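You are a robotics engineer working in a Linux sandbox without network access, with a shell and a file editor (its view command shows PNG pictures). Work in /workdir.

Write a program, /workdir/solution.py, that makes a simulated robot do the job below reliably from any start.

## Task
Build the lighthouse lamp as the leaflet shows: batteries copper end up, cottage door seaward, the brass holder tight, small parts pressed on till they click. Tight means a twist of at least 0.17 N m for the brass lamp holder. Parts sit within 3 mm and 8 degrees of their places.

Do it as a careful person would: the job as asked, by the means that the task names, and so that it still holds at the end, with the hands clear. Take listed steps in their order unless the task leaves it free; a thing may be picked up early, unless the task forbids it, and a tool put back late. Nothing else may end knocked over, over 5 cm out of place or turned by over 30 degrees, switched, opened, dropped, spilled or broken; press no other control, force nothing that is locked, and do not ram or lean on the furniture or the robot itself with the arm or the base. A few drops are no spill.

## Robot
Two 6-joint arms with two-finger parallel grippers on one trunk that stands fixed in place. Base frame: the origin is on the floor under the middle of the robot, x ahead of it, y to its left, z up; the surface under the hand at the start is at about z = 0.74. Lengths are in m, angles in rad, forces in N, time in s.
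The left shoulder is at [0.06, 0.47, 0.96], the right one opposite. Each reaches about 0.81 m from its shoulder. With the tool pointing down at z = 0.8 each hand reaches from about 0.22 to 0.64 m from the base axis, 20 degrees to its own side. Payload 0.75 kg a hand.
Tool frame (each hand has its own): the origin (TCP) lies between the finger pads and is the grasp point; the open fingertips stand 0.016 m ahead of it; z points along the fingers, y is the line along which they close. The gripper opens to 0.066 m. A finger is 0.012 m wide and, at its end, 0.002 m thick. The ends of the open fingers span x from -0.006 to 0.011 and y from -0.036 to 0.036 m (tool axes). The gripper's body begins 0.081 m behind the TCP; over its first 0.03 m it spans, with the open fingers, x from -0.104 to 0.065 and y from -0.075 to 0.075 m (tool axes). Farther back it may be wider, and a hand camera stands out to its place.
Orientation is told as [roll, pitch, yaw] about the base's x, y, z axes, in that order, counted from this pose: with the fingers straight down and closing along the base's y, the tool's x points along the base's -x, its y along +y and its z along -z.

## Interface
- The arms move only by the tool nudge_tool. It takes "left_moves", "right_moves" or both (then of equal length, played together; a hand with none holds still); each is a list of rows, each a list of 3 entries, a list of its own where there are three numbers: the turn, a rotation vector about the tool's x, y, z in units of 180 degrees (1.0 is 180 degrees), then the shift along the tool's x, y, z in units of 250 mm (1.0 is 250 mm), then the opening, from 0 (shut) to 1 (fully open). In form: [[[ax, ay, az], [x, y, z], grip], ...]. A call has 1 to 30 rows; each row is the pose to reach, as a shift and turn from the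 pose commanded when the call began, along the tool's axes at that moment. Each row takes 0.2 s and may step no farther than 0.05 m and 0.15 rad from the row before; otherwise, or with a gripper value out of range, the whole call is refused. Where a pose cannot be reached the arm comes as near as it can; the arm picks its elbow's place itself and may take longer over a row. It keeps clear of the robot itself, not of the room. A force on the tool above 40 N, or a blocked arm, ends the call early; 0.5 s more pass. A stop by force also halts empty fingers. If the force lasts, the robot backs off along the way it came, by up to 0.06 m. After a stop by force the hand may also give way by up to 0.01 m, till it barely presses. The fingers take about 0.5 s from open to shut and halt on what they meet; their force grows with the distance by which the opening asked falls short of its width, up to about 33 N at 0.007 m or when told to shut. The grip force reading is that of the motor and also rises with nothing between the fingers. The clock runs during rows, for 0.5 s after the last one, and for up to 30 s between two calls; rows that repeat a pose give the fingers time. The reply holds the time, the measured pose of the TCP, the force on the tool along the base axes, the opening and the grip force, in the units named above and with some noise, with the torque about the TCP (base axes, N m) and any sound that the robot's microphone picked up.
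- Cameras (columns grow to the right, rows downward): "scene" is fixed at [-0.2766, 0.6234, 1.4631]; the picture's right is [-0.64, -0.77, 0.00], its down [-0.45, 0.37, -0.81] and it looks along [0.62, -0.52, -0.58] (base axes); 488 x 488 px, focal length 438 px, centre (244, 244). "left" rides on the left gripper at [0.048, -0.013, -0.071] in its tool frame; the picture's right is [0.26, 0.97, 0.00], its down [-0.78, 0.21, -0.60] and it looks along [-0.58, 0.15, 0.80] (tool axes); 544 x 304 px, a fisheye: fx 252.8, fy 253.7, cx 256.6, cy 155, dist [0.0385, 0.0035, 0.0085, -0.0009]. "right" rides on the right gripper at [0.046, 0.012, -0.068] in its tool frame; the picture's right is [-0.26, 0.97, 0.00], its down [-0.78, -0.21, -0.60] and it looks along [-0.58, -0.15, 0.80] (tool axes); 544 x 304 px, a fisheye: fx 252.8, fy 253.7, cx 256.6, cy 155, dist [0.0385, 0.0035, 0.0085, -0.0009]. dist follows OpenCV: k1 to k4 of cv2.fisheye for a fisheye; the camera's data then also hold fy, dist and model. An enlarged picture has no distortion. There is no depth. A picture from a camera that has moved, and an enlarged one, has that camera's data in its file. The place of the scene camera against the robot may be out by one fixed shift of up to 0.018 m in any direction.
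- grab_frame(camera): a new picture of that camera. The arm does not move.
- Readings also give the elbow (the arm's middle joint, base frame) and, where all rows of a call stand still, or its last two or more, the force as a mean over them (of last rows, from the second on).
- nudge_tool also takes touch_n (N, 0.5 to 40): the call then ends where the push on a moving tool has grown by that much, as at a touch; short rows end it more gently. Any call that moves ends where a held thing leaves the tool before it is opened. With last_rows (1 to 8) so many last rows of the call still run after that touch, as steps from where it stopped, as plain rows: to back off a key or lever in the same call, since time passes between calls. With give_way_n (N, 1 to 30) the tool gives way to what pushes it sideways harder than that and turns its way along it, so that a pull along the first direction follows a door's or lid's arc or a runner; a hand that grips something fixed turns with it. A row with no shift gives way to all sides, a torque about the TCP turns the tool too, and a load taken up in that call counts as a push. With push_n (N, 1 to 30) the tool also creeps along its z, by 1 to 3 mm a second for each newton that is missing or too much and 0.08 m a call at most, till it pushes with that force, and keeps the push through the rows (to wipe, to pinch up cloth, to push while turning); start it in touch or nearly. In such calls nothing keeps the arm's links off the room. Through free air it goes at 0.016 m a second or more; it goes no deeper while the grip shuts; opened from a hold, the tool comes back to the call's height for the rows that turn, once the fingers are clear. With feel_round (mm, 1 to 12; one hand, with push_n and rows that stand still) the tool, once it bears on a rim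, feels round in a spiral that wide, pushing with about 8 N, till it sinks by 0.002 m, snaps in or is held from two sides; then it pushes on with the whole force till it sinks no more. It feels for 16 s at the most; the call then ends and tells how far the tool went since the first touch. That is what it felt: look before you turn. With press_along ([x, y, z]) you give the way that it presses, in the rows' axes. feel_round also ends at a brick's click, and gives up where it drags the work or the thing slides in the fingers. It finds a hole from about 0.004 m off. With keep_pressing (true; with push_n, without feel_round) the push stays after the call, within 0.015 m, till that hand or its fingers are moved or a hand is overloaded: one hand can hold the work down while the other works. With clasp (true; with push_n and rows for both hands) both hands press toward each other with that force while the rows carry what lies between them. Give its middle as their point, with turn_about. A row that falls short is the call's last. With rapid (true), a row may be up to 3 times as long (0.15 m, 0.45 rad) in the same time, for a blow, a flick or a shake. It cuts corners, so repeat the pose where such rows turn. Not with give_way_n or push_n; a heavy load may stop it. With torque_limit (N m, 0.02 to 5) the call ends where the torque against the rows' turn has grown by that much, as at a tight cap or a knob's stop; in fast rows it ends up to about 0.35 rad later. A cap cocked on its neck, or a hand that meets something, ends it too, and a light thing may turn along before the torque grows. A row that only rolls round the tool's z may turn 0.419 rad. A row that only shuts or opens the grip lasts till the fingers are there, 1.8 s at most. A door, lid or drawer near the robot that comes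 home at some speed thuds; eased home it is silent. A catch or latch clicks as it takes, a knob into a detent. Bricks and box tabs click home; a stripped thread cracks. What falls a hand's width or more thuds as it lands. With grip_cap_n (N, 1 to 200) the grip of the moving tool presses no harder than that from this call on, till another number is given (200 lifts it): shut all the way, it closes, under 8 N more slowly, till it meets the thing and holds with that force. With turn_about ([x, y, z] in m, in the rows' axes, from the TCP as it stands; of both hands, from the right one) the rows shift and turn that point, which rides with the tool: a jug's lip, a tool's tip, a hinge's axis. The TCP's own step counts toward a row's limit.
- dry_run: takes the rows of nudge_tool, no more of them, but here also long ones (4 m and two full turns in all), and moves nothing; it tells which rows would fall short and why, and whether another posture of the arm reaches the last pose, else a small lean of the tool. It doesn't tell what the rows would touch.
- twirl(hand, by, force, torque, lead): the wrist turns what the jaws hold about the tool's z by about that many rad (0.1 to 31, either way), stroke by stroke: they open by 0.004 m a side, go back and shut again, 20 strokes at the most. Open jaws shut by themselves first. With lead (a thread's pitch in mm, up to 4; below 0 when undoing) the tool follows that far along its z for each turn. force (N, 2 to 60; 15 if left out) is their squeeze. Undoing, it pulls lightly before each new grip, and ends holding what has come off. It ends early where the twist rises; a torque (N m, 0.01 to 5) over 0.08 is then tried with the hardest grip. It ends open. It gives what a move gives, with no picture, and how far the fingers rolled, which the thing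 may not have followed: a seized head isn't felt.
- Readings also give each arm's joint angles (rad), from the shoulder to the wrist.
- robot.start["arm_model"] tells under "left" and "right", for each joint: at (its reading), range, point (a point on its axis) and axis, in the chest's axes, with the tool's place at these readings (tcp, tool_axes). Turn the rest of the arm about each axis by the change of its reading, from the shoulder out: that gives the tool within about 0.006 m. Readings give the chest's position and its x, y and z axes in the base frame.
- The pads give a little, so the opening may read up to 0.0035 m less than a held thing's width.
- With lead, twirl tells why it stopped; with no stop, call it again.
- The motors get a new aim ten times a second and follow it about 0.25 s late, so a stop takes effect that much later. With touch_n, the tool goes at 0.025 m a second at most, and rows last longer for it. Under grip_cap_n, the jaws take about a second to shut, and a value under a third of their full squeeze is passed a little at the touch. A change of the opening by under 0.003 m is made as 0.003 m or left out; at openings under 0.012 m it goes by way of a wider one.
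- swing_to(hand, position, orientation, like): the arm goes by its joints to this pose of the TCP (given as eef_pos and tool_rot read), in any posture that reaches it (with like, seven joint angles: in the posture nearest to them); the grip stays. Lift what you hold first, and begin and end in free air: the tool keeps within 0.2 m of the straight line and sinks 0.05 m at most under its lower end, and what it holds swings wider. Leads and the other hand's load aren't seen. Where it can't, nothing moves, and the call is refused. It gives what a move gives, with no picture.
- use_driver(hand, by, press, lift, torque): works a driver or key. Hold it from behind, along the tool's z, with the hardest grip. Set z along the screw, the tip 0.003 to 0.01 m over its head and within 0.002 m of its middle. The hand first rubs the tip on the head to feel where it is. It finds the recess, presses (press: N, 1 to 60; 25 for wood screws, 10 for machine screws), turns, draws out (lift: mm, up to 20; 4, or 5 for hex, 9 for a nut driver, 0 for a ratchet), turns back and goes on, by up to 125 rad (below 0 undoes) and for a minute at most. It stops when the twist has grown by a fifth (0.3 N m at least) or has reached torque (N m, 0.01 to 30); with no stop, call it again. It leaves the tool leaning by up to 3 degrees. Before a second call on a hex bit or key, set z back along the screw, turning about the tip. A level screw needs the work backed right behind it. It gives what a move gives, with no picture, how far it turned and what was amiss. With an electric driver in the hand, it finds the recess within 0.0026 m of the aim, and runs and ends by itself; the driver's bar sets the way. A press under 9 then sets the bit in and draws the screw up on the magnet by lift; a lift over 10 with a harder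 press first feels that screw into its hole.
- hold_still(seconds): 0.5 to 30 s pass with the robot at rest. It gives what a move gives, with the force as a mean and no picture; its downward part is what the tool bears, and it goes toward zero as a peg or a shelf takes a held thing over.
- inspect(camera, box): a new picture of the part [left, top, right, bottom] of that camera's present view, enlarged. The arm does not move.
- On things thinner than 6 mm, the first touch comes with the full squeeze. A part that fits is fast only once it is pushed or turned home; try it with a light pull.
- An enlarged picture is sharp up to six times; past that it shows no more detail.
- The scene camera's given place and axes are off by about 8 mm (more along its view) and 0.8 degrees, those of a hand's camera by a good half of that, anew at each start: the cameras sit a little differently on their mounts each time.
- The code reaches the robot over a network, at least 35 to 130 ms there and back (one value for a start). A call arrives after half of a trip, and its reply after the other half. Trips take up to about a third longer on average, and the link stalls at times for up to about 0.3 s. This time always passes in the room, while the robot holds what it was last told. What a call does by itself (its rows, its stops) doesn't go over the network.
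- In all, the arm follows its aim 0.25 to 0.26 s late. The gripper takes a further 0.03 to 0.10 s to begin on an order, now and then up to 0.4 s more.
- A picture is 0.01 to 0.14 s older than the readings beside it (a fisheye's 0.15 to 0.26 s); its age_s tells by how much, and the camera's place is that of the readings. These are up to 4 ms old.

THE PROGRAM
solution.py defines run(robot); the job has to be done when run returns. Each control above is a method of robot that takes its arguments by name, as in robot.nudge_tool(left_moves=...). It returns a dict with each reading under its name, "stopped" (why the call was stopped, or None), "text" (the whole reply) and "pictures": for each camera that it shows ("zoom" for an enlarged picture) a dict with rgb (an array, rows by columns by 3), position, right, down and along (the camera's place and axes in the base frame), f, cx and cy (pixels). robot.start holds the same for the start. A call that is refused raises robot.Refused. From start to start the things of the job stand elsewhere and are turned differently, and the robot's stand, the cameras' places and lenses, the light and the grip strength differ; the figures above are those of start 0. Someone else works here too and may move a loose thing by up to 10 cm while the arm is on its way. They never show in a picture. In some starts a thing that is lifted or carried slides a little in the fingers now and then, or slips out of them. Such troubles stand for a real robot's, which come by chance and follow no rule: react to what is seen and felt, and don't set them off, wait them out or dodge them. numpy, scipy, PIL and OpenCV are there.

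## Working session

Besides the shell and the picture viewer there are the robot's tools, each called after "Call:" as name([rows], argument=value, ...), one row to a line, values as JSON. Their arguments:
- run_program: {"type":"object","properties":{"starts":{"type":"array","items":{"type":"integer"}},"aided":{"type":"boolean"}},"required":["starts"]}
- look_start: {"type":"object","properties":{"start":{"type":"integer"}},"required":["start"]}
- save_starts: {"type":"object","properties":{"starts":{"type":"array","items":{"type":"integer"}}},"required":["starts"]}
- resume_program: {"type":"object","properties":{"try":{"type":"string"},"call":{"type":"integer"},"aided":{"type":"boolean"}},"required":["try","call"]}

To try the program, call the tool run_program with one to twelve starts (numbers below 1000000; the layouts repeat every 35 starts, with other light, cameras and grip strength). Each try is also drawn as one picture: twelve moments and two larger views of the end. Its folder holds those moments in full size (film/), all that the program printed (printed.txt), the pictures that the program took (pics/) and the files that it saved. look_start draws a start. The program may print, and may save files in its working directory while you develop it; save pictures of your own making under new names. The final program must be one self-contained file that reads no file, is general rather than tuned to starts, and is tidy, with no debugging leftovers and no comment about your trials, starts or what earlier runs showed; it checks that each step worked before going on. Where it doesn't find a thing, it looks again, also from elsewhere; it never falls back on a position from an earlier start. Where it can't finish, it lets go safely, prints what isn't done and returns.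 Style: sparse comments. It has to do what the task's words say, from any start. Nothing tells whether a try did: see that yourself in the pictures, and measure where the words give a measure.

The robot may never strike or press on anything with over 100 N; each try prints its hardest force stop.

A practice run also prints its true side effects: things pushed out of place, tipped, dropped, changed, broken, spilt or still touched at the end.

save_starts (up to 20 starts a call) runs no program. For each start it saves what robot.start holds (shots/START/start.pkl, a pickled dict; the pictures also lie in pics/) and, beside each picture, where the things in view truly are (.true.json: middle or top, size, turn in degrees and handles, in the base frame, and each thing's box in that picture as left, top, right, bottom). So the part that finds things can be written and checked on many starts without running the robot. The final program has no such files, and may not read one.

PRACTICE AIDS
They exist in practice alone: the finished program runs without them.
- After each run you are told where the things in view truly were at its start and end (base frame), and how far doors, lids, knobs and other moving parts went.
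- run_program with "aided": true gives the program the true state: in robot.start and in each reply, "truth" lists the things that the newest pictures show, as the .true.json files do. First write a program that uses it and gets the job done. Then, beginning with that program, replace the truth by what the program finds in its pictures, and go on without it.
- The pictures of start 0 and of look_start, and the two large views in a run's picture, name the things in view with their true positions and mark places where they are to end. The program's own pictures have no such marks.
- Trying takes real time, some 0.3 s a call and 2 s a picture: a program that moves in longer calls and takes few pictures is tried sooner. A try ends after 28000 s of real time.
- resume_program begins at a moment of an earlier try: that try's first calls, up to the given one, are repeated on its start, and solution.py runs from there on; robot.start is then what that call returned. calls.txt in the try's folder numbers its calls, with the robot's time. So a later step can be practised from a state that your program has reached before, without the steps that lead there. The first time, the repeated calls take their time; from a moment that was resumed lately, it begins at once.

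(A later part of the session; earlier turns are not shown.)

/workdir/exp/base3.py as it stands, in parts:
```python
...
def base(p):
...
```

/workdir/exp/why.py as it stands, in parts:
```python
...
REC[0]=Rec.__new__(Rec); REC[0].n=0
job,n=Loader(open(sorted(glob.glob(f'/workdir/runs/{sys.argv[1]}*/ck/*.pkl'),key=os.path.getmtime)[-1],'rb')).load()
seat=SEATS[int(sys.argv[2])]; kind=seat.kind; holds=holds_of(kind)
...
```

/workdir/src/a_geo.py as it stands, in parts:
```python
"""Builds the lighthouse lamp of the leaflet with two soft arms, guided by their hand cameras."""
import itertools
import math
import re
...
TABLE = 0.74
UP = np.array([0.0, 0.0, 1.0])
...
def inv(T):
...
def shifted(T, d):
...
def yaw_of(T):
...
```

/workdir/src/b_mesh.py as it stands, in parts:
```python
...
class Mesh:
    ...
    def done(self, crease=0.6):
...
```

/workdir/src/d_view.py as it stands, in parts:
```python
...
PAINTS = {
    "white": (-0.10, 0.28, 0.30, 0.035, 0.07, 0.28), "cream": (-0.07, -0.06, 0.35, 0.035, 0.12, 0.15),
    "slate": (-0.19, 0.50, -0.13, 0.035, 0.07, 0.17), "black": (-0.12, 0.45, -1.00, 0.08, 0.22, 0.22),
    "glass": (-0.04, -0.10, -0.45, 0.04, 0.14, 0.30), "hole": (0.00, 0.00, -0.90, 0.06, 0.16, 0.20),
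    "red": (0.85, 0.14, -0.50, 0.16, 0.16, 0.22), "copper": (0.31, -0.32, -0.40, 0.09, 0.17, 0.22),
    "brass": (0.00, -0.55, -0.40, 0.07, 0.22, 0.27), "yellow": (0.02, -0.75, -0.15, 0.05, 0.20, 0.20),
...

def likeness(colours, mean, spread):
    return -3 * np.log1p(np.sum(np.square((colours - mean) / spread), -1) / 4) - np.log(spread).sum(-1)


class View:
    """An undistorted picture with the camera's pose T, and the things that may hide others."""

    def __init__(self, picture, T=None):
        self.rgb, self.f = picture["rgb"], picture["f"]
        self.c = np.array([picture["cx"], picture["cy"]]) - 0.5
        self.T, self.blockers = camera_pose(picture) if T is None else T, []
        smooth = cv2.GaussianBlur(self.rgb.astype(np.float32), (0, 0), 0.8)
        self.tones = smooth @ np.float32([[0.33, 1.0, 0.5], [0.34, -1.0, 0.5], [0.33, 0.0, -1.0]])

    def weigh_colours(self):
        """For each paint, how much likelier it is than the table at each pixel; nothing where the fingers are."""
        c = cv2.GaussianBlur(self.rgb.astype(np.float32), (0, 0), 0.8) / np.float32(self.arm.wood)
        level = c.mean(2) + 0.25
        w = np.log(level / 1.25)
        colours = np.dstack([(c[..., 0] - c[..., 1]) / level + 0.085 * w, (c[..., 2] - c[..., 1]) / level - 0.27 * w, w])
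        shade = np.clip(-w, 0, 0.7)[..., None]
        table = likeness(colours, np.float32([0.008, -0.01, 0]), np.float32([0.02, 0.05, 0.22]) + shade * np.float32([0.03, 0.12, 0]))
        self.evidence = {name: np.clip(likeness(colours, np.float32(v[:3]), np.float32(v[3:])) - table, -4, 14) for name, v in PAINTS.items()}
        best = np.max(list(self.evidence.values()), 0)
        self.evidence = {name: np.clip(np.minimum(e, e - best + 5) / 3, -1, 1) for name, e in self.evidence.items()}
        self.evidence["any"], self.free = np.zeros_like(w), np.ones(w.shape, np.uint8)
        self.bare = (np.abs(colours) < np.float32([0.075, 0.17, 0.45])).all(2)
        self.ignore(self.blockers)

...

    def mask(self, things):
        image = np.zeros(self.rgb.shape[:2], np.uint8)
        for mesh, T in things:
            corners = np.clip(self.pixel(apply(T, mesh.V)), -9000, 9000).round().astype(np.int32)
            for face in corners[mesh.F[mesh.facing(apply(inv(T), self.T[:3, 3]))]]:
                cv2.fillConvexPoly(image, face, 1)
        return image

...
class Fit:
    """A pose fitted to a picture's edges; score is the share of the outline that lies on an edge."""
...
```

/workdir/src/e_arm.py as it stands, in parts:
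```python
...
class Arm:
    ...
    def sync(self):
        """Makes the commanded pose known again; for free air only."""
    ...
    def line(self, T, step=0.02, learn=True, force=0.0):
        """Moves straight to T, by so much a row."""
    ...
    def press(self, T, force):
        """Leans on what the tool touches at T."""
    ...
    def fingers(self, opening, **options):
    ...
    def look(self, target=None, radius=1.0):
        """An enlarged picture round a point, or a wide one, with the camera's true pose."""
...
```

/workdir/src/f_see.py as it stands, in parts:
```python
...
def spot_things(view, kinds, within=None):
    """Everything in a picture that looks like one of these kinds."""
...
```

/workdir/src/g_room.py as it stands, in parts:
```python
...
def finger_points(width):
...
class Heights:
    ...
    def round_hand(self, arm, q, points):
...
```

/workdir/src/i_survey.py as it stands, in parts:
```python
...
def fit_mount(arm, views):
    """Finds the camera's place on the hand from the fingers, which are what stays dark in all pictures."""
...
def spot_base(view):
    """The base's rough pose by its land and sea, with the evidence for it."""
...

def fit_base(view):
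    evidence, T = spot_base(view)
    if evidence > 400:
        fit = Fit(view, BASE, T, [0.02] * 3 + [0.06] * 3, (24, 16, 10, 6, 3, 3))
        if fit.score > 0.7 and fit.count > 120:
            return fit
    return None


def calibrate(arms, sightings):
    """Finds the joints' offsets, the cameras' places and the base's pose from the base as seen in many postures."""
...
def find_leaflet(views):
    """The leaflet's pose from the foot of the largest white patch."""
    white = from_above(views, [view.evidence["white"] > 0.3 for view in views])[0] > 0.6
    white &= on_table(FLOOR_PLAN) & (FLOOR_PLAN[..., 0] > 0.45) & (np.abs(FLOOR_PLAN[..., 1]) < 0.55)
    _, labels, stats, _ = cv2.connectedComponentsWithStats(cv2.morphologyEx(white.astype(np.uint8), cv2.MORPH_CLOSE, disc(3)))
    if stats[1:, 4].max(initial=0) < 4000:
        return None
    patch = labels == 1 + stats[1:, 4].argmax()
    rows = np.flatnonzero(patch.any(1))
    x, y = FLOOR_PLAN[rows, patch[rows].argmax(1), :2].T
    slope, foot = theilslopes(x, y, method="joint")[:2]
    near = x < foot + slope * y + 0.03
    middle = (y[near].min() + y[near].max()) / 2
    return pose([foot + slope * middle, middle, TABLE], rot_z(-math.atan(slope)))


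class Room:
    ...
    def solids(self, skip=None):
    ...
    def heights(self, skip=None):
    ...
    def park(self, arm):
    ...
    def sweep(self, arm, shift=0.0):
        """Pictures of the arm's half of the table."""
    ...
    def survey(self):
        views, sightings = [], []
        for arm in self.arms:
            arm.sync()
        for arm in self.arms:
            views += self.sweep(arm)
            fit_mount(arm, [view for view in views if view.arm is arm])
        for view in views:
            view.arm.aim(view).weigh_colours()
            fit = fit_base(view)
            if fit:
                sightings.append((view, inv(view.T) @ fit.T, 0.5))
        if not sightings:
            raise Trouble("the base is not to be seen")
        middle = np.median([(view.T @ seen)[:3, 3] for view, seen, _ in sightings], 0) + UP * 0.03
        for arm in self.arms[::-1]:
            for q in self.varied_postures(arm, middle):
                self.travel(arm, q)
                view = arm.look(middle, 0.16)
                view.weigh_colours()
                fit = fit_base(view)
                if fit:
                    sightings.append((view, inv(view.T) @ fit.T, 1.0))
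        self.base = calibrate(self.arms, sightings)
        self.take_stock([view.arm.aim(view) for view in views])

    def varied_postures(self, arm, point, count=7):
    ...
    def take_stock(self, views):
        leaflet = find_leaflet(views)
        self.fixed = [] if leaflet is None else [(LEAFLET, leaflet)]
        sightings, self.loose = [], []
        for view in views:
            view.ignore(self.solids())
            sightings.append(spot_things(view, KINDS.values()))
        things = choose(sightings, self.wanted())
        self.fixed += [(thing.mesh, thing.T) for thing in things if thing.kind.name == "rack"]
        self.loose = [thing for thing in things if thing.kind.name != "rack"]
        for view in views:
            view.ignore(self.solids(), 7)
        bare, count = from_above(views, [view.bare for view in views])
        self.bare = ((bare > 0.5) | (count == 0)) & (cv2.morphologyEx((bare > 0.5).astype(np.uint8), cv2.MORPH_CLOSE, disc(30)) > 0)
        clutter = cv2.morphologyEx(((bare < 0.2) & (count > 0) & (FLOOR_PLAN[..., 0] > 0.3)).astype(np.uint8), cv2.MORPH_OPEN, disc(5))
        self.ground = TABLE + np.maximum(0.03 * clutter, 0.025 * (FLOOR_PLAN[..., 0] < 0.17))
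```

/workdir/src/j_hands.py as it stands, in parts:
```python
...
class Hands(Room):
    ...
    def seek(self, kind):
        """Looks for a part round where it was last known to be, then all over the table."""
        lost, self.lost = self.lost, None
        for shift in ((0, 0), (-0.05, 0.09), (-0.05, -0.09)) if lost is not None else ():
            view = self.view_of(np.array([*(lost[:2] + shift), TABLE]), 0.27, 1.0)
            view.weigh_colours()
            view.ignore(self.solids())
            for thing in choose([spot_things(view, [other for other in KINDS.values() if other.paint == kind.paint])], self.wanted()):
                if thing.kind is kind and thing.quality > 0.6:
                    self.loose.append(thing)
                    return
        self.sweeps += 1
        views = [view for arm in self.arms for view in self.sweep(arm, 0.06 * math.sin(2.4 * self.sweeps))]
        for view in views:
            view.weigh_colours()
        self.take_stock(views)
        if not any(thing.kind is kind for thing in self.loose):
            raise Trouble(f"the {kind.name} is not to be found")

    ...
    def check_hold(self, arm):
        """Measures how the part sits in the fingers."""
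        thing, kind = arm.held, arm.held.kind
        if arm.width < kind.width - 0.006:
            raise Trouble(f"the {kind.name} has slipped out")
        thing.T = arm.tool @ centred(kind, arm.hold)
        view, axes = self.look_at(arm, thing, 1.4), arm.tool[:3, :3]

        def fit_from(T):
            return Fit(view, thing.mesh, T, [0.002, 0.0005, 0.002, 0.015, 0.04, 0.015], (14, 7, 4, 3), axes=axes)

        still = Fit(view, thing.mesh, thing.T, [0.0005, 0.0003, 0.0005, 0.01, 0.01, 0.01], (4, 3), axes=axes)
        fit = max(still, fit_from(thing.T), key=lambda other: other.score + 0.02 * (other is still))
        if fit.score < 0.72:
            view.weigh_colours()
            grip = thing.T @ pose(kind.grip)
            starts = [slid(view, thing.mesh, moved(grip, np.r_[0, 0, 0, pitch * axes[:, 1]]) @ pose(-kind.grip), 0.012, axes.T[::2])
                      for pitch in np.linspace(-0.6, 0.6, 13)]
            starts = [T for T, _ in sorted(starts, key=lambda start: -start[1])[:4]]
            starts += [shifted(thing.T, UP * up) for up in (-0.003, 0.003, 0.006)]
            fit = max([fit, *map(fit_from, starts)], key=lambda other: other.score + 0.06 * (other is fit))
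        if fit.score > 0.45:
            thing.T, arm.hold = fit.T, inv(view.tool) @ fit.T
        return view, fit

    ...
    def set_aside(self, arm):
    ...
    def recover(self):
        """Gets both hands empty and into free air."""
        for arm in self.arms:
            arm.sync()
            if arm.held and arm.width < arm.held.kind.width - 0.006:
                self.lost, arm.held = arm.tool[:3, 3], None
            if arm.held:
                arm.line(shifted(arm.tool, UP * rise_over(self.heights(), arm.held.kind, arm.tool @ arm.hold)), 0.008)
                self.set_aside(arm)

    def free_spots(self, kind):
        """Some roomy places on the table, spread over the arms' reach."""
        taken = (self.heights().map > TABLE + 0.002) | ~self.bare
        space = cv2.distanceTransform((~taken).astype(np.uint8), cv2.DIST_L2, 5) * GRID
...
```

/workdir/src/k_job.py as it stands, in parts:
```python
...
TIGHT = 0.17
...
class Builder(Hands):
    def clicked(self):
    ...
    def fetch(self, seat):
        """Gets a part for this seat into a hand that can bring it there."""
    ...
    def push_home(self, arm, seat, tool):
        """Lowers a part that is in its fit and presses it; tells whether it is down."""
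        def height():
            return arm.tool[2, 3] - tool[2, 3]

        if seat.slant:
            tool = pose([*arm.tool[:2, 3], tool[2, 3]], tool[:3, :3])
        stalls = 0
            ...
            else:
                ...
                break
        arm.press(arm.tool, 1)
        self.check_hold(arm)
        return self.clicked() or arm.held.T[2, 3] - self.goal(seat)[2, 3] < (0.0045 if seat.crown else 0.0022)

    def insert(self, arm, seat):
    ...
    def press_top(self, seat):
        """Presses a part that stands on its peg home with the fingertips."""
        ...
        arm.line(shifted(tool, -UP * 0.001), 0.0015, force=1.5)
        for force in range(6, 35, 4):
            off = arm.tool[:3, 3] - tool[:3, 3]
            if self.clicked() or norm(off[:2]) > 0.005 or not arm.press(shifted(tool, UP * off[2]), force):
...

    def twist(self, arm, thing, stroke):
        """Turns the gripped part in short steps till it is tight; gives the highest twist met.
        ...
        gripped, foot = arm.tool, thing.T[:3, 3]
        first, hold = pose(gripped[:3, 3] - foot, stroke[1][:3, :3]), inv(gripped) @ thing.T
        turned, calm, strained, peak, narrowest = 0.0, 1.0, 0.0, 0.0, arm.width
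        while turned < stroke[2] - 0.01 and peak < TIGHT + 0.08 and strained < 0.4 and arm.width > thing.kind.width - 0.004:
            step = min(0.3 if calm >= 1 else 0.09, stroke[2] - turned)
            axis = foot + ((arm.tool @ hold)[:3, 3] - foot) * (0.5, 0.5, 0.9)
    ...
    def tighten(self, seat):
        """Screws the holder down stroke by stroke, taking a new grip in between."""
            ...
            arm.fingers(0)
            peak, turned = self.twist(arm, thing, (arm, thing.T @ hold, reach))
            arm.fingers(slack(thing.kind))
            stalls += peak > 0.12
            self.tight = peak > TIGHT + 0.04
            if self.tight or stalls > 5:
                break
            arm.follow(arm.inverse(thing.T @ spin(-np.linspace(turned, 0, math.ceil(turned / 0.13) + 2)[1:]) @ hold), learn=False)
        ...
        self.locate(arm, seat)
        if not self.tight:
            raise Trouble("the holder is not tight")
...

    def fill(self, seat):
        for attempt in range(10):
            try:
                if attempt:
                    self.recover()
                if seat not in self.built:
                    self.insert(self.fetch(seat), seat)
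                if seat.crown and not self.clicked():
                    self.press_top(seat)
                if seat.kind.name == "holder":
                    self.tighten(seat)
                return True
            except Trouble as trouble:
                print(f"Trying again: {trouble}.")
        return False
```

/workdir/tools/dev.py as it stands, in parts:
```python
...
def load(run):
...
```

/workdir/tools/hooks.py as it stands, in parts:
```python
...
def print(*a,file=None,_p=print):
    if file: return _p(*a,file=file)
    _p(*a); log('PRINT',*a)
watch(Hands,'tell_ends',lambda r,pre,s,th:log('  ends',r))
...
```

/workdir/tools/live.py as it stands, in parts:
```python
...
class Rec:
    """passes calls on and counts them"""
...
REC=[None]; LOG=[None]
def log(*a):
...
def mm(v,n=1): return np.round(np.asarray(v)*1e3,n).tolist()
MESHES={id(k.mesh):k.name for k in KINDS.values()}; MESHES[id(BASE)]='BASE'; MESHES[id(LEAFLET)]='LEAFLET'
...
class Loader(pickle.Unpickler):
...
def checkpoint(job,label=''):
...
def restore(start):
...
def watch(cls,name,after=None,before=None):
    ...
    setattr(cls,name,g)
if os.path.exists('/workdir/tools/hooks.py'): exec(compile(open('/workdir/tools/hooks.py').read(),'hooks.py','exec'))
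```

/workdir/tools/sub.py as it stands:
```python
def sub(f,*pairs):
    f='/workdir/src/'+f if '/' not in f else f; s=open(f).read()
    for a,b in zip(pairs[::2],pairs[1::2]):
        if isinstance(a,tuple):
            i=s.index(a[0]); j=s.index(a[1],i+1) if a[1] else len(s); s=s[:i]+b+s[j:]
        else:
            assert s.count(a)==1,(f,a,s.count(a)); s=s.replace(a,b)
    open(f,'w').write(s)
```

```bash
cd /workdir; python3 - <<'E'
import sys; sys.path.insert(0,'tools')
from sub import sub
sub('a_geo.py','import itertools\n','import functools\nimport itertools\n')
sub('d_view.py','''        smooth = cv2.GaussianBlur(self.rgb.astype(np.float32), (0, 0), 0.8)
        self.tones = smooth @ np.float32([[0.33, 1.0, 0.5], [0.34, -1.0, 0.5], [0.33, 0.0, -1.0]])
''','''
    @functools.cached_property
    def tones(self):
        smooth = cv2.GaussianBlur(self.rgb.astype(np.float32), (0, 0), 0.8)
        return cv2.transform(smooth, np.float32([[0.33, 0.34, 0.33], [1, -1, 0], [0.5, 0.5, -1]]))

    def shed(self):
        """Drops the large layers, which can be worked out again."""
        for layer in ("tones", "evidence"):
            vars(self).pop(layer, None)
''',
('def likeness(','class View'),'''def likeness(colours, mean, spread):
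    distance = sum(np.square((colour - m) / s) for colour, m, s in zip(colours, mean, spread))
    return -3 * np.log(1 + distance / 4) - np.log(spread[0] * spread[1] * spread[2], dtype=np.float32)


''',
('        c = cv2.GaussianBlur(self.rgb.astype(np.float32), (0, 0), 0.8) / np.float32(self.arm.wood)','    def mask('),
'''        r, g, b = (c / float(wood) for c, wood in zip(cv2.split(cv2.GaussianBlur(self.rgb.astype(np.float32), (0, 0), 0.8)), self.arm.wood))
        level = (r + g + b) / 3 + 0.25
        w = np.log(level / 1.25)
        colours, shade = ((r - g) / level + 0.085 * w, (b - g) / level - 0.27 * w, w), np.clip(-w, 0, 0.7)
        table = likeness(colours, (0.008, -0.01, 0), (0.02 + 0.03 * shade, 0.05 + 0.12 * shade, 0.22))
        self.evidence = {name: np.clip(likeness(colours, v[:3], v[3:]) - table, -4, 14) for name, v in PAINTS.items()}
        beaten = np.maximum(functools.reduce(np.maximum, self.evidence.values()) - 5, 0)
        for name, evidence in self.evidence.items():
            self.evidence[name] = np.clip((evidence - beaten) / 3, -1, 1)
        self.evidence["any"], self.free = np.zeros_like(w), np.ones(w.shape, np.uint8)
        self.bare = (np.abs(colours[0]) < 0.075) & (np.abs(colours[1]) < 0.17) & (np.abs(w) < 0.45)
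        self.white = self.evidence["white"] > 0.3
        self.ignore(self.blockers)

    def ignore(self, things, margin=2):
        self.free &= 1 - cv2.dilate(self.mask(things), np.ones((2 * margin + 1,) * 2))
        for evidence in vars(self).get("evidence", {}).values():
            evidence *= self.free

''')
sub('i_survey.py','[view.evidence["white"] > 0.3 for view in views]','[view.white for view in views]',
'''def fit_base(view):
    evidence, T = spot_base(view)
    if evidence > 400:
        fit = Fit(view, BASE, T, [0.02] * 3 + [0.06] * 3, (24, 16, 10, 6, 3, 3))
        if fit.score > 0.7 and fit.count > 120:
            return fit
    return None
''','''def sight_base(view, weight):
    """A list with the picture, the base's pose in its camera's frame and this weight, or an empty one."""
    view.weigh_colours()
    evidence, T = spot_base(view)
    fit = evidence > 400 and Fit(view, BASE, T, [0.02] * 3 + [0.06] * 3, (24, 16, 10, 6, 3, 3))
    view.shed()
    return [(view, inv(view.T) @ fit.T, weight)] if fit and fit.score > 0.7 and fit.count > 120 else []
''',
'''            view.arm.aim(view).weigh_colours()
            fit = fit_base(view)
            if fit:
                sightings.append((view, inv(view.T) @ fit.T, 0.5))
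''','''            sightings += sight_base(view.arm.aim(view), 0.5)
''',
'''                view = arm.look(middle, 0.16)
                view.weigh_colours()
                fit = fit_base(view)
                if fit:
                    sightings.append((view, inv(view.T) @ fit.T, 1.0))
        self.base = calibrate(self.arms, sightings)
        self.take_stock([view.arm.aim(view) for view in views])
''','''                sightings += sight_base(arm.look(middle, 0.16), 1.0)
        self.base = calibrate(self.arms, sightings)
        leaflet = find_leaflet([view.arm.aim(view) for view in views])
        self.fixed = [] if leaflet is None else [(LEAFLET, leaflet)]
        self.take_stock(views)
''',
'''        leaflet = find_leaflet(views)
        self.fixed = [] if leaflet is None else [(LEAFLET, leaflet)]
        sightings, self.loose = [], []
        for view in views:
            view.ignore(self.solids())
            sightings.append(spot_things(view, KINDS.values()))
''','''        sightings, self.loose, self.fixed = [], [], [solid for solid in self.fixed if solid[0] is LEAFLET]
        for view in views:
            view.weigh_colours()
            view.ignore(self.solids())
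            sightings.append(spot_things(view, KINDS.values()))
            view.shed()
''')
sub('j_hands.py','''        views = [view for arm in self.arms for view in self.sweep(arm, 0.06 * math.sin(2.4 * self.sweeps))]
        for view in views:
            view.weigh_colours()
        self.take_stock(views)
''','''        self.take_stock([view for arm in self.arms for view in self.sweep(arm, 0.06 * math.sin(2.4 * self.sweeps))])
''')
E
cat > exp/prof.py <<'E'
import sys; sys.path.insert(0,'/workdir/tools')
import resource
def rss(t): print(t,resource.getrusage(0).ru_maxrss//1024,'MB',round(time.process_time(),1),'s')
from live import *
import live; live.keep=lambda *a,**k:None
rss('import')
REC[0]=Rec.__new__(Rec); REC[0].n=0
run=sys.argv[1]
job,n=Loader(open(glob.glob(f'/workdir/runs/{run}/ck/*.pkl')[0],'rb')).load()
old={(t.kind.name,round(t.quality,2)) for t in job.loose}
views=[]
for f in sorted(glob.glob(f'/workdir/runs/{run}/views/*survey*')):
    p=pickle.load(open(f,'rb')); v=View(dict(rgb=cv2.imdecode(p['png'],1),f=p['f'],cx=p['c'][0]+.5,cy=p['c'][1]+.5),p['T'])
    v.arm=job.arms[p['hand']=='right']; v.width=p['width']; v.read=p['read']; views.append(v.arm.aim(v))
print(v.rgb.shape); rss('views')
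import cProfile,pstats; pr=cProfile.Profile(); pr.enable()
fit_mount(job.arms[0],views[:12]); rss('mount')
job,n=Loader(open(glob.glob(f'/workdir/runs/{run}/ck/*.pkl')[0],'rb')).load()
s=sum((sight_base(v,.5) for v in views),[]); rss('sight')
find_leaflet(views); rss('leaflet')
job.take_stock(views); rss('stock')
print(old^{(t.kind.name,round(t.quality,2)) for t in job.loose})
job.ground=np.where(FLOOR_PLAN[..., 0] < 0.68, TABLE + 0.165, TABLE + 0.3); job.varied_postures(job.arms[0],job.base[:3,3]+UP*.03); rss('postures')
pr.disable(); pstats.Stats(pr).sort_stats('tottime').print_stats(10)
E
cd /tmp; python3 /workdir/exp/prof.py 037_start0 2>&1 | cut -c1-150 | grep -v "^$"
```

```text
import 133 MB 1.0 s
(544, 544, 3)
views 153 MB 1.2 s
mount 177 MB 1.4 s
sight 217 MB 13.5 s
leaflet 239 MB 14.5 s
stock 242 MB 53.2 s
{('ring 51', np.float64(0.91)), ('ring 51', np.float64(0.9))}
postures 242 MB 53.2 s
         12216921 function calls (12216493 primitive calls) in 38.294 seconds
   Ordered by: internal time
   List reduced from 520 to 10 due to restriction <10>
   ncalls  tottime  percall  cumtime  percall filename:lineno(function)
     1152    9.387    0.008    9.387    0.008 {matchTemplate}
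    16955    4.646    0.000   13.148    0.001 /workdir/src/b_mesh.py:83(cast)
    52909    3.102    0.000    3.102    0.000 {method 'nonzero' of 'numpy.ndarray' objects}
   305211    2.150    0.000    2.150    0.000 {method 'reduce' of 'numpy.ufunc' objects}
    23439    1.332    0.000    1.332    0.000 {remap}
     1273    1.130    0.001   18.453    0.014 /workdir/src/f_see.py:16(guesses)
    35555    0.812    0.000    1.822    0.000 /workdir/src/d_view.py:82(pixel)
   111663    0.796    0.000    0.821    0.000 /workdir/src/a_geo.py:85(apply)
```

```bash
cd /workdir; python3 - <<'E'
import sys; sys.path.insert(0,'tools')
from sub import sub
sub('j_hands.py','''                self.set_aside(arm)
''','''                self.set_aside(arm)
            elif self.heights().round_hand(arm, arm.joints, finger_points(arm.width)) < 0.008:
                arm.fingers(max(arm.opening, arm.width + 0.008))
                arm.line(shifted(arm.tool, UP * 0.03), 0.008, learn=False)
''')
sub('k_job.py',('    def fill(self, seat):',None),'''    def fill(self, seat):
        if seat not in self.built:
            self.insert(self.fetch(seat), seat)
        if seat.crown and not self.clicked():
            self.press_top(seat)
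        if seat.kind.name == "holder":
            self.tighten(seat)

    def persist(self, tries, step, *arguments):
        """Does a step, and again with emptied hands if it goes wrong; tells whether it was done."""
        for attempt in range(tries):
            try:
                if attempt:
                    self.recover()
                step(*arguments)
                return True
            except Trouble as trouble:
                print(f"Setback: {trouble}.")
        return False

    def withdraw(self):
        self.recover()
        for arm in self.arms:
            self.park(arm)

    def build(self):
        """Does the job; gives the seats that are not done."""
        if self.base is None and not self.persist(3, self.survey):
            return SEATS
        for k, seat in enumerate(SEATS):
            if seat not in self.built:
                self.persist(3, self.clear_ahead)
                if not self.persist(12, self.fill, seat):
                    return SEATS[k:]
        return []


def run(robot):
    builder = Builder(robot)
    undone = builder.build()
    builder.persist(4, builder.withdraw)
    print("Not done: " + ", ".join(seat.kind.name for seat in undone) + "." if undone else "The lamp is built.")
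''',
'''        for force in range(6, 35, 4):
''','''        for force in (6, 10, 14, 18, 22, 26, 30, 34, 46):
''',
'''        arm.press(arm.tool, 1)
        arm.line(shifted(tool, UP * 0.025), 0.008, learn=False)
''','''        arm.sync()
        arm.press(arm.tool, 1)
        arm.line(shifted(tool, UP * 0.025), 0.008, learn=False)
''',
'''            self.tight = peak > TIGHT + 0.04
            if self.tight or stalls > 5:
''','''            if peak > TIGHT + 0.04 or stalls > 5:
''','if not self.tight:','if peak <= TIGHT + 0.04:',
'''    def twist(self, arm, thing, stroke):''','''    def twist(self, arm, thing, tool, reach):''',
'stroke[1][:3, :3]','tool[:3, :3]','while turned < stroke[2] - 0.01','while turned < reach - 0.01','0.09, stroke[2] - turned)','0.09, reach - turned)',
'(arm, thing.T @ hold, reach))','thing.T @ hold, reach)')
open('tools/main.py','w').write('''import os
os.environ['OMP_NUM_THREADS']=os.environ['OPENBLAS_NUM_THREADS']='1'
import sys; sys.path.insert(0,'/workdir/tools')
from live import *
import traceback, resource
cv2.setNumThreads(1)
def run(robot):
    REC[0]=rb=Rec(robot); t=time.time()
    try:
        job=restore(robot.start) if robot.start['time']>1 else Builder(rb)
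        undone=job.build()
        job.persist(4,job.withdraw)
        log('END',[s.kind.name for s in undone],round(time.time()-t),'s real',round(time.process_time()),'s cpu',resource.getrusage(0).ru_maxrss//1024,'MB')
    except Exception: log(traceback.format_exc()[-1200:])
''')
s=open('tools/hooks.py').read()
s=s.replace("    _p(*a); log('PRINT',*a)","    log('PRINT',*a)")
s+='''
def _surveyed(r,pre,job):
    log('base',mm(job.base[:2,3]),yaw_of(job.base),[mm(a.offsets) for a in job.arms])
    log('FOUND',len(job.loose),' '.join(f"{th.kind.name}:{th.quality:.2f}" for th in job.loose),[(MESHES[id(m)],mm(T[:2,3],0),round(yaw_of(T),2)) for m,T in job.fixed])
    cv2.imwrite('map.png',np.dstack([np.clip((job.heights().map-TABLE)*3000,0,255)]*2+[job.bare*90]).astype(np.uint8).transpose(1,0,2)[::-1,::-1])
    checkpoint(job)
watch(Room,'survey',_surveyed)
watch(Builder,'fill',lambda r,pre,job,seat:checkpoint(job,seat.kind.name))
'''
open('tools/hooks.py','w').write(s)
E
cp tools/main.py solution.py; cd /tmp; python3 -c "
import sys; sys.path.insert(0,'/workdir'); import solution"
```

```text
(no output)
```

Call:
run_program(starts=[0,1,2,3,4,6,7,8])

```text
start 0: the program ran to its end; ended at 317 s after 160 calls; force stops 0; side effects: none; picture: runs/038_start0/film.png
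truly, at the start (base frame, m): tower ring middle [0.523, 0.375, 0.754], turned -83.0 degrees; tower ring middle [0.283, 0.185, 0.754], turned 31.0 degrees; tower ring middle [0.354, 0.348, 0.754], turned 92.0 degrees; tower ring middle [0.501, 0.158, 0.754], turned -146.0 degrees; tower ring middle [0.236, 0.086, 0.754], turned -160.0 degrees; night light battery middle [0.607, -0.371, 0.765], turned 108.0 degrees; night light battery middle [0.328, -0.273, 0.765], turned -161.0 degrees; night light battery middle [0.52, 0.044, 0.765], turned -2.0 degrees; lighthouse gallery middle [0.493, 0.46, 0.749], turned 179.0 degrees; lantern glass middle [0.328, 0.485, 0.767], turned 140.0 degrees; lantern dome middle [0.408, 0.157, 0.759], turned -170.0 degrees; toy cottage middle [0.259, -0.026, 0.769], turned 169.0 degrees; cottage roof middle [0.299, -0.183, 0.758], turned -147.0 degrees; brass lamp holder middle [0.397, 0.224, 0.751], turned 55.0 degrees; night light bulb middle [0.307, 0.042, 0.748], turned -53.0 degrees; brass finial middle [0.214, -0.184, 0.747], turned -176.0 degrees
truly, at the end (base frame, m): tower ring middle [0.523, 0.375, 0.754], turned -83.0 degrees; tower ring middle [0.283, 0.185, 0.754], turned 31.0 degrees; tower ring middle [0.354, 0.348, 0.754], turned 92.0 degrees; tower ring middle [0.501, 0.158, 0.754], turned -146.0 degrees; tower ring middle [0.236, 0.086, 0.754], turned -160.0 degrees; night light battery middle [0.434, -0.068, 0.787], turned 3.0 degrees; night light battery middle [0.433, -0.047, 0.787], turned 143.0 degrees; night light battery middle [0.433, -0.023, 0.787], turned 110.0 degrees; lighthouse gallery middle [0.493, 0.46, 0.749], turned 179.0 degrees; lantern glass middle [0.328, 0.485, 0.767], turned 140.0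 degrees; lantern dome middle [0.408, 0.157, 0.759], turned -170.0 degrees; toy cottage middle [0.259, -0.026, 0.769], turned 169.0 degrees; cottage roof middle [0.299, -0.183, 0.758], turned -147.0 degrees; brass lamp holder middle [0.397, 0.224, 0.751], turned 55.0 degrees; night light bulb middle [0.307, 0.042, 0.748], turned -53.0 degrees; brass finial middle [0.214, -0.184, 0.747], turned -176.0 degrees

start 1: the program ran to its end; ended at 1251 s after 683 calls; force stops 0; side effects: none; picture: runs/038_start1/film.png
truly, at the start (base frame, m): tower ring middle [0.583, 0.261, 0.754], turned -14.0 degrees; tower ring middle [0.236, 0.201, 0.754], turned -34.0 degrees; tower ring middle [0.499, 0.581, 0.754], turned -4.0 degrees; tower ring middle [0.327, 0.309, 0.754], turned 2.0 degrees; tower ring middle [0.398, 0.54, 0.754], turned 44.0 degrees; night light battery middle [0.228, -0.027, 0.765], turned -49.0 degrees; night light battery middle [0.481, -0.005, 0.765], turned -42.0 degrees; night light battery middle [0.323, -0.021, 0.765], turned -134.0 degrees; lighthouse gallery middle [0.309, 0.521, 0.749], turned 133.0 degrees; lantern glass middle [0.549, 0.442, 0.767], turned 35.0 degrees; lantern dome middle [0.355, 0.395, 0.759], turned -51.0 degrees; toy cottage middle [0.313, -0.096, 0.769], turned -102.0 degrees; cottage roof middle [0.415, -0.207, 0.758], turned 4.0 degrees; brass lamp holder middle [0.517, 0.239, 0.751], turned -80.0 degrees; night light bulb middle [0.538, -0.004, 0.748], turned 164.0 degrees; brass finial middle [0.512, 0.101, 0.747], turned -48.0 degrees
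truly, at the end (base frame, m): tower ring middle [0.436, 0.209, 0.782], turned -46.0 degrees; tower ring middle [0.436, 0.208, 0.804], turned 10.0 degrees; tower ring middle [0.436, 0.208, 0.826], turned -68.0 degrees; tower ring middle [0.436, 0.207, 0.848], turned 10.0 degrees; tower ring middle [0.436, 0.208, 0.87], turned 113.0 degrees; night light battery middle [0.436, 0.086, 0.787], turned 53.0 degrees; night light battery middle [0.438, 0.129, 0.787], turned 43.0 degrees; night light battery middle [0.437, 0.108, 0.787], turned -130.0 degrees; lighthouse gallery middle [0.436, 0.208, 0.887], turned -38.0 degrees; lantern glass middle [0.549, 0.442, 0.767], turned 35.0 degrees; lantern dome middle [0.355, 0.395, 0.759], turned -51.0 degrees; toy cottage middle [0.437, 0.107, 0.791], turned -92.0 degrees; cottage roof middle [0.438, 0.106, 0.832], turned -92.0 degrees; brass lamp holder middle [0.435, 0.209, 0.901], turned 78.0 degrees; night light bulb middle [0.538, -0.004, 0.748], turned 164.0 degrees; brass finial middle [0.438, 0.449, 0.747], turned 1.0 degrees

start 2: the program ran to its end; ended at 525 s after 287 calls; force stops 0; side effects: none; picture: runs/038_start2/film.png
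truly, at the start (base frame, m): tower ring middle [0.404, 0.139, 0.754], turned 101.0 degrees; tower ring middle [0.29, 0.115, 0.754], turned -61.0 degrees; tower ring middle [0.564, 0.233, 0.754], turned 18.0 degrees; tower ring middle [0.379, 0.271, 0.754], turned 68.0 degrees; tower ring middle [0.311, 0.381, 0.754], turned -51.0 degrees; night light battery middle [0.437, -0.521, 0.765], turned -3.0 degrees; night light battery middle [0.565, -0.1, 0.765], turned -65.0 degrees; night light battery middle [0.565, -0.056, 0.765], turned 116.0 degrees; lighthouse gallery middle [0.556, 0.414, 0.749], turned -99.0 degrees; lantern glass middle [0.47, 0.233, 0.767], turned 100.0 degrees; lantern dome middle [0.267, 0.238, 0.759], turned 149.0 degrees; toy cottage middle [0.436, -0.264, 0.769], turned -52.0 degrees; cottage roof middle [0.435, -0.372, 0.758], turned -157.0 degrees; brass lamp holder middle [0.563, 0.035, 0.751], turned 26.0 degrees; night light bulb middle [0.616, -0.282, 0.748], turned -161.0 degrees; brass finial middle [0.633, 0.027, 0.747], turned -32.0 degrees
truly, at the end (base frame, m): tower ring middle [0.404, 0.139, 0.754], turned 101.0 degrees; tower ring middle [0.29, 0.115, 0.754], turned -61.0 degrees; tower ring middle [0.564, 0.233, 0.754], turned 18.0 degrees; tower ring middle [0.379, 0.271, 0.754], turned 68.0 degrees; tower ring middle [0.311, 0.381, 0.754], turned -51.0 degrees; lighthouse gallery middle [0.556, 0.414, 0.749], turned -99.0 degrees; lantern glass middle [0.47, 0.233, 0.767], turned 100.0 degrees; lantern dome middle [0.267, 0.238, 0.759], turned 149.0 degrees; toy cottage middle [0.483, -0.097, 0.791], turned -90.0 degrees; brass lamp holder middle [0.563, 0.035, 0.751], turned 26.0 degrees; night light bulb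 middle [0.616, -0.282, 0.748], turned -161.0 degrees; toy buoy middle [0.414, -0.038, 0.777], turned 175.0 degrees; chimney pot middle [0.644, -0.238, 0.747], turned 99.0 degrees; toy boat middle [0.417, -0.1, 0.773], turned -91.0 degrees

start 3: the program ran to its end; ended at 240 s after 114 calls; force stops 0; side effects: none; picture: runs/038_start3/film.png
truly, at the start (base frame, m): tower ring middle [0.58, 0.474, 0.754], turned 10.0 degrees; tower ring middle [0.342, 0.079, 0.754], turned 121.0 degrees; tower ring middle [0.618, 0.22, 0.754], turned -27.0 degrees; tower ring middle [0.669, 0.423, 0.754], turned -165.0 degrees; tower ring middle [0.327, 0.304, 0.754], turned -72.0 degrees; night light battery middle [0.748, -0.244, 0.765], turned -48.0 degrees; night light battery middle [0.637, -0.063, 0.765], turned 180.0 degrees; night light battery middle [0.759, -0.337, 0.765], turned -140.0 degrees; lighthouse gallery middle [0.424, 0.39, 0.749], turned -14.0 degrees; lantern glass middle [0.542, 0.249, 0.767], turned 94.0 degrees; lantern dome middle [0.407, 0.196, 0.759], turned -126.0 degrees; toy cottage middle [0.343, -0.311, 0.769], turned 30.0 degrees; cottage roof middle [0.501, -0.396, 0.758], turned -49.0 degrees; brass lamp holder middle [0.575, 0.378, 0.751], turned 170.0 degrees; night light bulb middle [0.604, -0.005, 0.748], turned 6.0 degrees; brass finial middle [0.349, -0.009, 0.747], turned -147.0 degrees
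truly, at the end (base frame, m): tower ring middle [0.58, 0.474, 0.754], turned 10.0 degrees; tower ring middle [0.342, 0.079, 0.754], turned 121.0 degrees; tower ring middle [0.618, 0.22, 0.754], turned -27.0 degrees; tower ring middle [0.669, 0.423, 0.754], turned -165.0 degrees; tower ring middle [0.327, 0.304, 0.754], turned -72.0 degrees; night light battery middle [0.748, -0.244, 0.765], turned -48.0 degrees; night light battery middle [0.533, -0.024, 0.787], turned -146.0 degrees; night light battery middle [0.759, -0.337, 0.765], turned -140.0 degrees; lighthouse gallery middle [0.424, 0.39, 0.749], turned -14.0 degrees; lantern glass middle [0.542, 0.249, 0.767], turned 94.0 degrees; lantern dome middle [0.407, 0.196, 0.759], turned -126.0 degrees; toy cottage middle [0.343, -0.311, 0.769], turned 30.0 degrees; cottage roof middle [0.501, -0.396, 0.758], turned -49.0 degrees; brass lamp holder middle [0.575, 0.378, 0.751], turned 170.0 degrees; night light bulb middle [0.604, -0.005, 0.748], turned 6.0 degrees; brass finial middle [0.349, -0.009, 0.747], turned -147.0 degrees

start 4: the program ran to its end; ended at 1537 s after 838 calls; force stops 0; side effects: none; picture: runs/038_start4/film.png
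truly, at the start (base frame, m): tower ring middle [0.441, 0.447, 0.754], turned 105.0 degrees; tower ring middle [0.251, 0.418, 0.754], turned -62.0 degrees; tower ring middle [0.248, 0.577, 0.754], turned 8.0 degrees; tower ring middle [0.35, 0.454, 0.754], turned -82.0 degrees; tower ring middle [0.528, 0.288, 0.754], turned 131.0 degrees; night light battery middle [0.239, -0.017, 0.765], turned 142.0 degrees; night light battery middle [0.496, -0.03, 0.765], turned 124.0 degrees; night light battery middle [0.38, -0.067, 0.765], turned 131.0 degrees; lighthouse gallery middle [0.437, 0.276, 0.749], turned -132.0 degrees; lantern glass middle [0.683, 0.385, 0.767], turned 111.0 degrees; lantern dome middle [0.226, 0.213, 0.759], turned -49.0 degrees; toy cottage middle [0.578, 0.022, 0.769], turned -35.0 degrees; cottage roof middle [0.375, -0.268, 0.758], turned 23.0 degrees; brass lamp holder middle [0.313, 0.322, 0.751], turned -25.0 degrees; night light bulb middle [0.599, -0.195, 0.748], turned -99.0 degrees; brass finial middle [0.548, 0.204, 0.747], turned -70.0 degrees
truly, at the end (base frame, m): tower ring middle [0.431, 0.156, 0.782], turned 91.0 degrees; tower ring middle [0.431, 0.156, 0.804], turned 49.0 degrees; tower ring middle [0.432, 0.155, 0.826], turned -102.0 degrees; tower ring middle [0.432, 0.155, 0.848], turned -145.0 degrees; tower ring middle [0.432, 0.156, 0.87], turned -69.0 degrees; night light battery middle [0.435, 0.075, 0.787], turned 118.0 degrees; lighthouse gallery middle [0.431, 0.156, 0.887], turned 71.0 degrees; lantern glass middle [0.431, 0.157, 0.917], turned 131.0 degrees; lantern dome middle [0.431, 0.158, 0.956], turned 148.0 degrees; toy cottage middle [0.435, 0.054, 0.791], turned -90.0 degrees; cottage roof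 middle [0.436, 0.054, 0.832], turned -90.0 degrees; brass lamp holder middle [0.43, 0.156, 0.901], turned -177.0 degrees; night light bulb middle [0.43, 0.156, 0.919], turned -91.0 degrees; brass finial middle [0.431, 0.158, 0.977], turned 91.0 degrees; toy buoy middle [0.366, 0.113, 0.777], turned 49.0 degrees; chimney pot middle [0.436, 0.054, 0.853], turned -90.0 degrees

start 6: the program ran to its end; ended at 1462 s after 807 calls; force stops 1, the hardest at 43 N; side effects: none; picture: runs/038_start6/film.png
truly, at the start (base frame, m): tower ring middle [0.387, 0.423, 0.754], turned 23.0 degrees; tower ring middle [0.291, 0.408, 0.754], turned 27.0 degrees; tower ring middle [0.528, 0.435, 0.754], turned 154.0 degrees; tower ring middle [0.543, 0.269, 0.754], turned -1.0 degrees; tower ring middle [0.463, 0.613, 0.754], turned 34.0 degrees; night light battery middle [0.578, -0.215, 0.765], turned -84.0 degrees; night light battery middle [0.564, 0.047, 0.765], turned 84.0 degrees; night light battery middle [0.307, -0.088, 0.765], turned -109.0 degrees; lighthouse gallery middle [0.25, 0.312, 0.749], turned 8.0 degrees; lantern glass middle [0.26, 0.509, 0.767], turned 39.0 degrees; lantern dome middle [0.409, 0.515, 0.759], turned 142.0 degrees; toy cottage middle [0.254, 0.113, 0.769], turned -131.0 degrees; cottage roof middle [0.457, -0.362, 0.758], turned 123.0 degrees; brass lamp holder middle [0.559, 0.157, 0.751], turned 112.0 degrees; night light bulb middle [0.333, -0.148, 0.748], turned 92.0 degrees; brass finial middle [0.378, 0.281, 0.747], turned 174.0 degrees
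truly, at the end (base frame, m): tower ring middle [0.426, 0.159, 0.782], turned 179.0 degrees; tower ring middle [0.425, 0.159, 0.804], turned 168.0 degrees; tower ring middle [0.425, 0.159, 0.826], turned 147.0 degrees; tower ring middle [0.424, 0.159, 0.848], turned 151.0 degrees; tower ring middle [0.424, 0.16, 0.87], turned -23.0 degrees; lighthouse gallery middle [0.425, 0.159, 0.887], turned -109.0 degrees; lantern glass middle [0.424, 0.16, 0.917], turned -72.0 degrees; lantern dome middle [0.424, 0.161, 0.956], turned -167.0 degrees; toy cottage middle [0.435, 0.057, 0.791], turned -88.0 degrees; cottage roof middle [0.434, 0.058, 0.832], turned 92.0 degrees; brass lamp holder middle [0.426, 0.158, 0.901], turned 10.0 degrees; night light bulb middle [0.426, 0.158, 0.919], turned -156.0 degrees; brass finial middle [0.424, 0.161, 0.977], turned -140.0 degrees; toy buoy middle [0.363, 0.113, 0.777], turned 68.0 degrees; chimney pot middle [0.434, 0.058, 0.853], turned -171.0 degrees; toy boat middle [0.368, 0.051, 0.773], turned 92.0 degrees

start 7: the program ran to its end; ended at 235 s after 102 calls; force stops 0; side effects: none; picture: runs/038_start7/film.png
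truly, at the start (base frame, m): tower ring middle [0.401, 0.564, 0.754], turned 170.0 degrees; tower ring middle [0.316, 0.051, 0.754], turned 86.0 degrees; tower ring middle [0.463, 0.446, 0.754], turned 93.0 degrees; tower ring middle [0.275, 0.396, 0.754], turned -179.0 degrees; tower ring middle [0.308, 0.236, 0.754], turned 122.0 degrees; night light battery middle [0.644, -0.048, 0.765], turned -98.0 degrees; night light battery middle [0.343, -0.207, 0.765], turned -21.0 degrees; night light battery middle [0.267, -0.174, 0.765], turned 24.0 degrees; lighthouse gallery middle [0.594, 0.396, 0.749], turned -162.0 degrees; lantern glass middle [0.488, 0.323, 0.767], turned -17.0 degrees; lantern dome middle [0.408, 0.269, 0.759], turned 99.0 degrees; toy cottage middle [0.448, -0.117, 0.769], turned -105.0 degrees; cottage roof middle [0.458, -0.291, 0.758], turned 43.0 degrees; brass lamp holder middle [0.588, 0.137, 0.751], turned 64.0 degrees; night light bulb middle [0.54, -0.037, 0.748], turned 79.0 degrees; brass finial middle [0.606, 0.272, 0.747], turned -64.0 degrees
truly, at the end (base frame, m): tower ring middle [0.401, 0.564, 0.754], turned 170.0 degrees; tower ring middle [0.316, 0.051, 0.754], turned 86.0 degrees; tower ring middle [0.463, 0.446, 0.754], turned 93.0 degrees; tower ring middle [0.275, 0.396, 0.754], turned -179.0 degrees; tower ring middle [0.308, 0.236, 0.754], turned 122.0 degrees; night light battery middle [0.644, -0.048, 0.765], turned -98.0 degrees; night light battery middle [0.343, -0.207, 0.765], turned -21.0 degrees; night light battery middle [0.267, -0.174, 0.765], turned 24.0 degrees; lighthouse gallery middle [0.594, 0.396, 0.749], turned -162.0 degrees; lantern glass middle [0.488, 0.323, 0.767], turned -17.0 degrees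; lantern dome middle [0.408, 0.269, 0.759], turned 99.0 degrees; toy cottage middle [0.448, -0.117, 0.769], turned -105.0 degrees; cottage roof middle [0.458, -0.291, 0.758], turned 43.0 degrees; brass lamp holder middle [0.32, 0.146, 0.751], turned 172.0 degrees; night light bulb middle [0.54, -0.037, 0.748], turned 79.0 degrees; brass finial middle [0.606, 0.272, 0.747], turned -64.0 degrees

start 8: the program ran to its end; ended at 419 s after 225 calls; force stops 0; side effects: none; picture: runs/038_start8/film.png
truly, at the start (base frame, m): tower ring middle [0.524, 0.337, 0.754], turned -3.0 degrees; tower ring middle [0.416, 0.341, 0.754], turned -67.0 degrees; tower ring middle [0.324, 0.477, 0.754], turned -21.0 degrees; tower ring middle [0.337, 0.323, 0.754], turned 77.0 degrees; tower ring middle [0.339, 0.17, 0.754], turned 86.0 degrees; night light battery middle [0.636, -0.298, 0.765], turned -162.0 degrees; night light battery middle [0.324, -0.31, 0.765], turned 75.0 degrees; night light battery middle [0.62, -0.333, 0.765], turned -58.0 degrees; lighthouse gallery middle [0.52, 0.153, 0.749], turned 1.0 degrees; lantern glass middle [0.594, 0.177, 0.767], turned -41.0 degrees; lantern dome middle [0.516, 0.414, 0.759], turned -98.0 degrees; toy cottage middle [0.264, -0.317, 0.769], turned -99.0 degrees; cottage roof middle [0.442, -0.445, 0.758], turned -59.0 degrees; brass lamp holder middle [0.423, 0.164, 0.751], turned -163.0 degrees; night light bulb middle [0.369, -0.359, 0.748], turned -99.0 degrees; brass finial middle [0.629, -0.103, 0.747], turned -68.0 degrees
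truly, at the end (base frame, m): tower ring middle [0.524, 0.337, 0.754], turned -3.0 degrees; tower ring middle [0.416, 0.341, 0.754], turned -67.0 degrees; tower ring middle [0.324, 0.477, 0.754], turned -21.0 degrees; tower ring middle [0.337, 0.323, 0.754], turned 77.0 degrees; tower ring middle [0.339, 0.17, 0.754], turned 86.0 degrees; night light battery middle [0.483, -0.024, 0.787], turned -163.0 degrees; night light battery middle [0.483, -0.046, 0.787], turned -15.0 degrees; night light battery middle [0.482, -0.069, 0.787], turned 21.0 degrees; lighthouse gallery middle [0.52, 0.153, 0.749], turned 1.0 degrees; lantern glass middle [0.594, 0.177, 0.767], turned -41.0 degrees; lantern dome middle [0.516, 0.414, 0.759], turned -98.0 degrees; toy cottage middle [0.264, -0.317, 0.769], turned -99.0 degrees; cottage roof middle [0.442, -0.445, 0.758], turned -59.0 degrees; brass lamp holder middle [0.423, 0.164, 0.751], turned -163.0 degrees; night light bulb middle [0.369, -0.359, 0.748], turned -99.0 degrees; brass finial middle [0.629, -0.103, 0.747], turned -68.0 degrees
```

```bash
cd /workdir; cat > tools/digest.py <<'E'
"""digest.py RUN : the setbacks and the end of each try"""
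import sys,glob,re,itertools
for d in sorted(glob.glob(f'/workdir/runs/{sys.argv[1]}*'),key=lambda d:int(d.split('start')[1])):
    try: L=open(d+'/log.txt').read().split('\n')
    except Exception: print(d,'no log'); continue
    out=[]; last=''
    for l in L:
        n,_,t=l.partition(' '); t=t.strip()
        if t.startswith('FOUND') and not t.startswith('FOUND 19'): out.append(t[:8])
        if t.startswith('PRINT'): out.append(n+' '+t.replace('PRINT ','').replace('Setback: the ','').rstrip('.'))
        if t.startswith('REPLY') and 'snap' not in t: out.append(n+' '+t[6:90])
        if t.startswith('END'): out.append(re.sub(r"\[('[a-z 0-9]+').*\]",r'\1...',t))
        if 'Traceback' in l: out.append(' / '.join(L[-5:])[:400])
    g=[(k,list(v)) for k,v in itertools.groupby(out,lambda s:s.partition(' ')[2])]
    enters=[l.split()[2] for l in L if ' ENTER ' in l]
    print(d.split('/')[-1],'| plans',sum(' PLAN ' in l for l in L),'| re-enters',sum(e!='0' for e in enters),'|','; '.join(v[0]+(f' x{len(v)}' if len(v)>1 else '') for k,v in g)[:int(sys.argv[2]) if len(sys.argv)>2 else 700])
E
python3 tools/digest.py 038
```

```text
038_start0 | plans 3 | re-enters 0 | 159 buoy cannot be brought to its place x12; END 'buoy'... 421 s real 82 s cpu 376 MB
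038_start1 | plans 20 | re-enters 0 | 194 buoy has moved; 682 bulb cannot be brought to its place x12; END 'bulb'... 1736 s real 140 s cpu 329 MB
038_start2 | plans 9 | re-enters 0 | 168 buoy has moved; 286 chimney cannot be brought to its place x12; END 'chimney'... 631 s real 108 s cpu 380 MB
038_start3 | plans 1 | re-enters 0 | 111 battery cannot be brought to its place x12; END 'battery'... 350 s real 82 s cpu 373 MB
038_start4 | plans 25 | re-enters 0 | 173 buoy has moved; 391 ring 55 is not where it was; 835 nudge_tool stopped in row 3 (left hand): the held thing left the tool; the commanded; 835 left arm was held up; END [] 2159 s real 136 s cpu 385 MB
038_start6 | plans 23 | re-enters 0 | 200 buoy has moved; 700 nudge_tool stopped in row 3 (left hand): the force on the tool passed its limit at 4; 703 bulb has not clicked; END [] 2125 s real 116 s cpu 346 MB
038_start7 | plans 2 | re-enters 0 | 101 battery is not where it was; 101 battery cannot be brought to its place x11; END 'battery'... 353 s real 87 s cpu 397 MB
038_start8 | plans 7 | re-enters 1 | 170 buoy has moved; 222 boat cannot be brought to its place x12; END 'boat'... 497 s real 76 s cpu 383 MB
```

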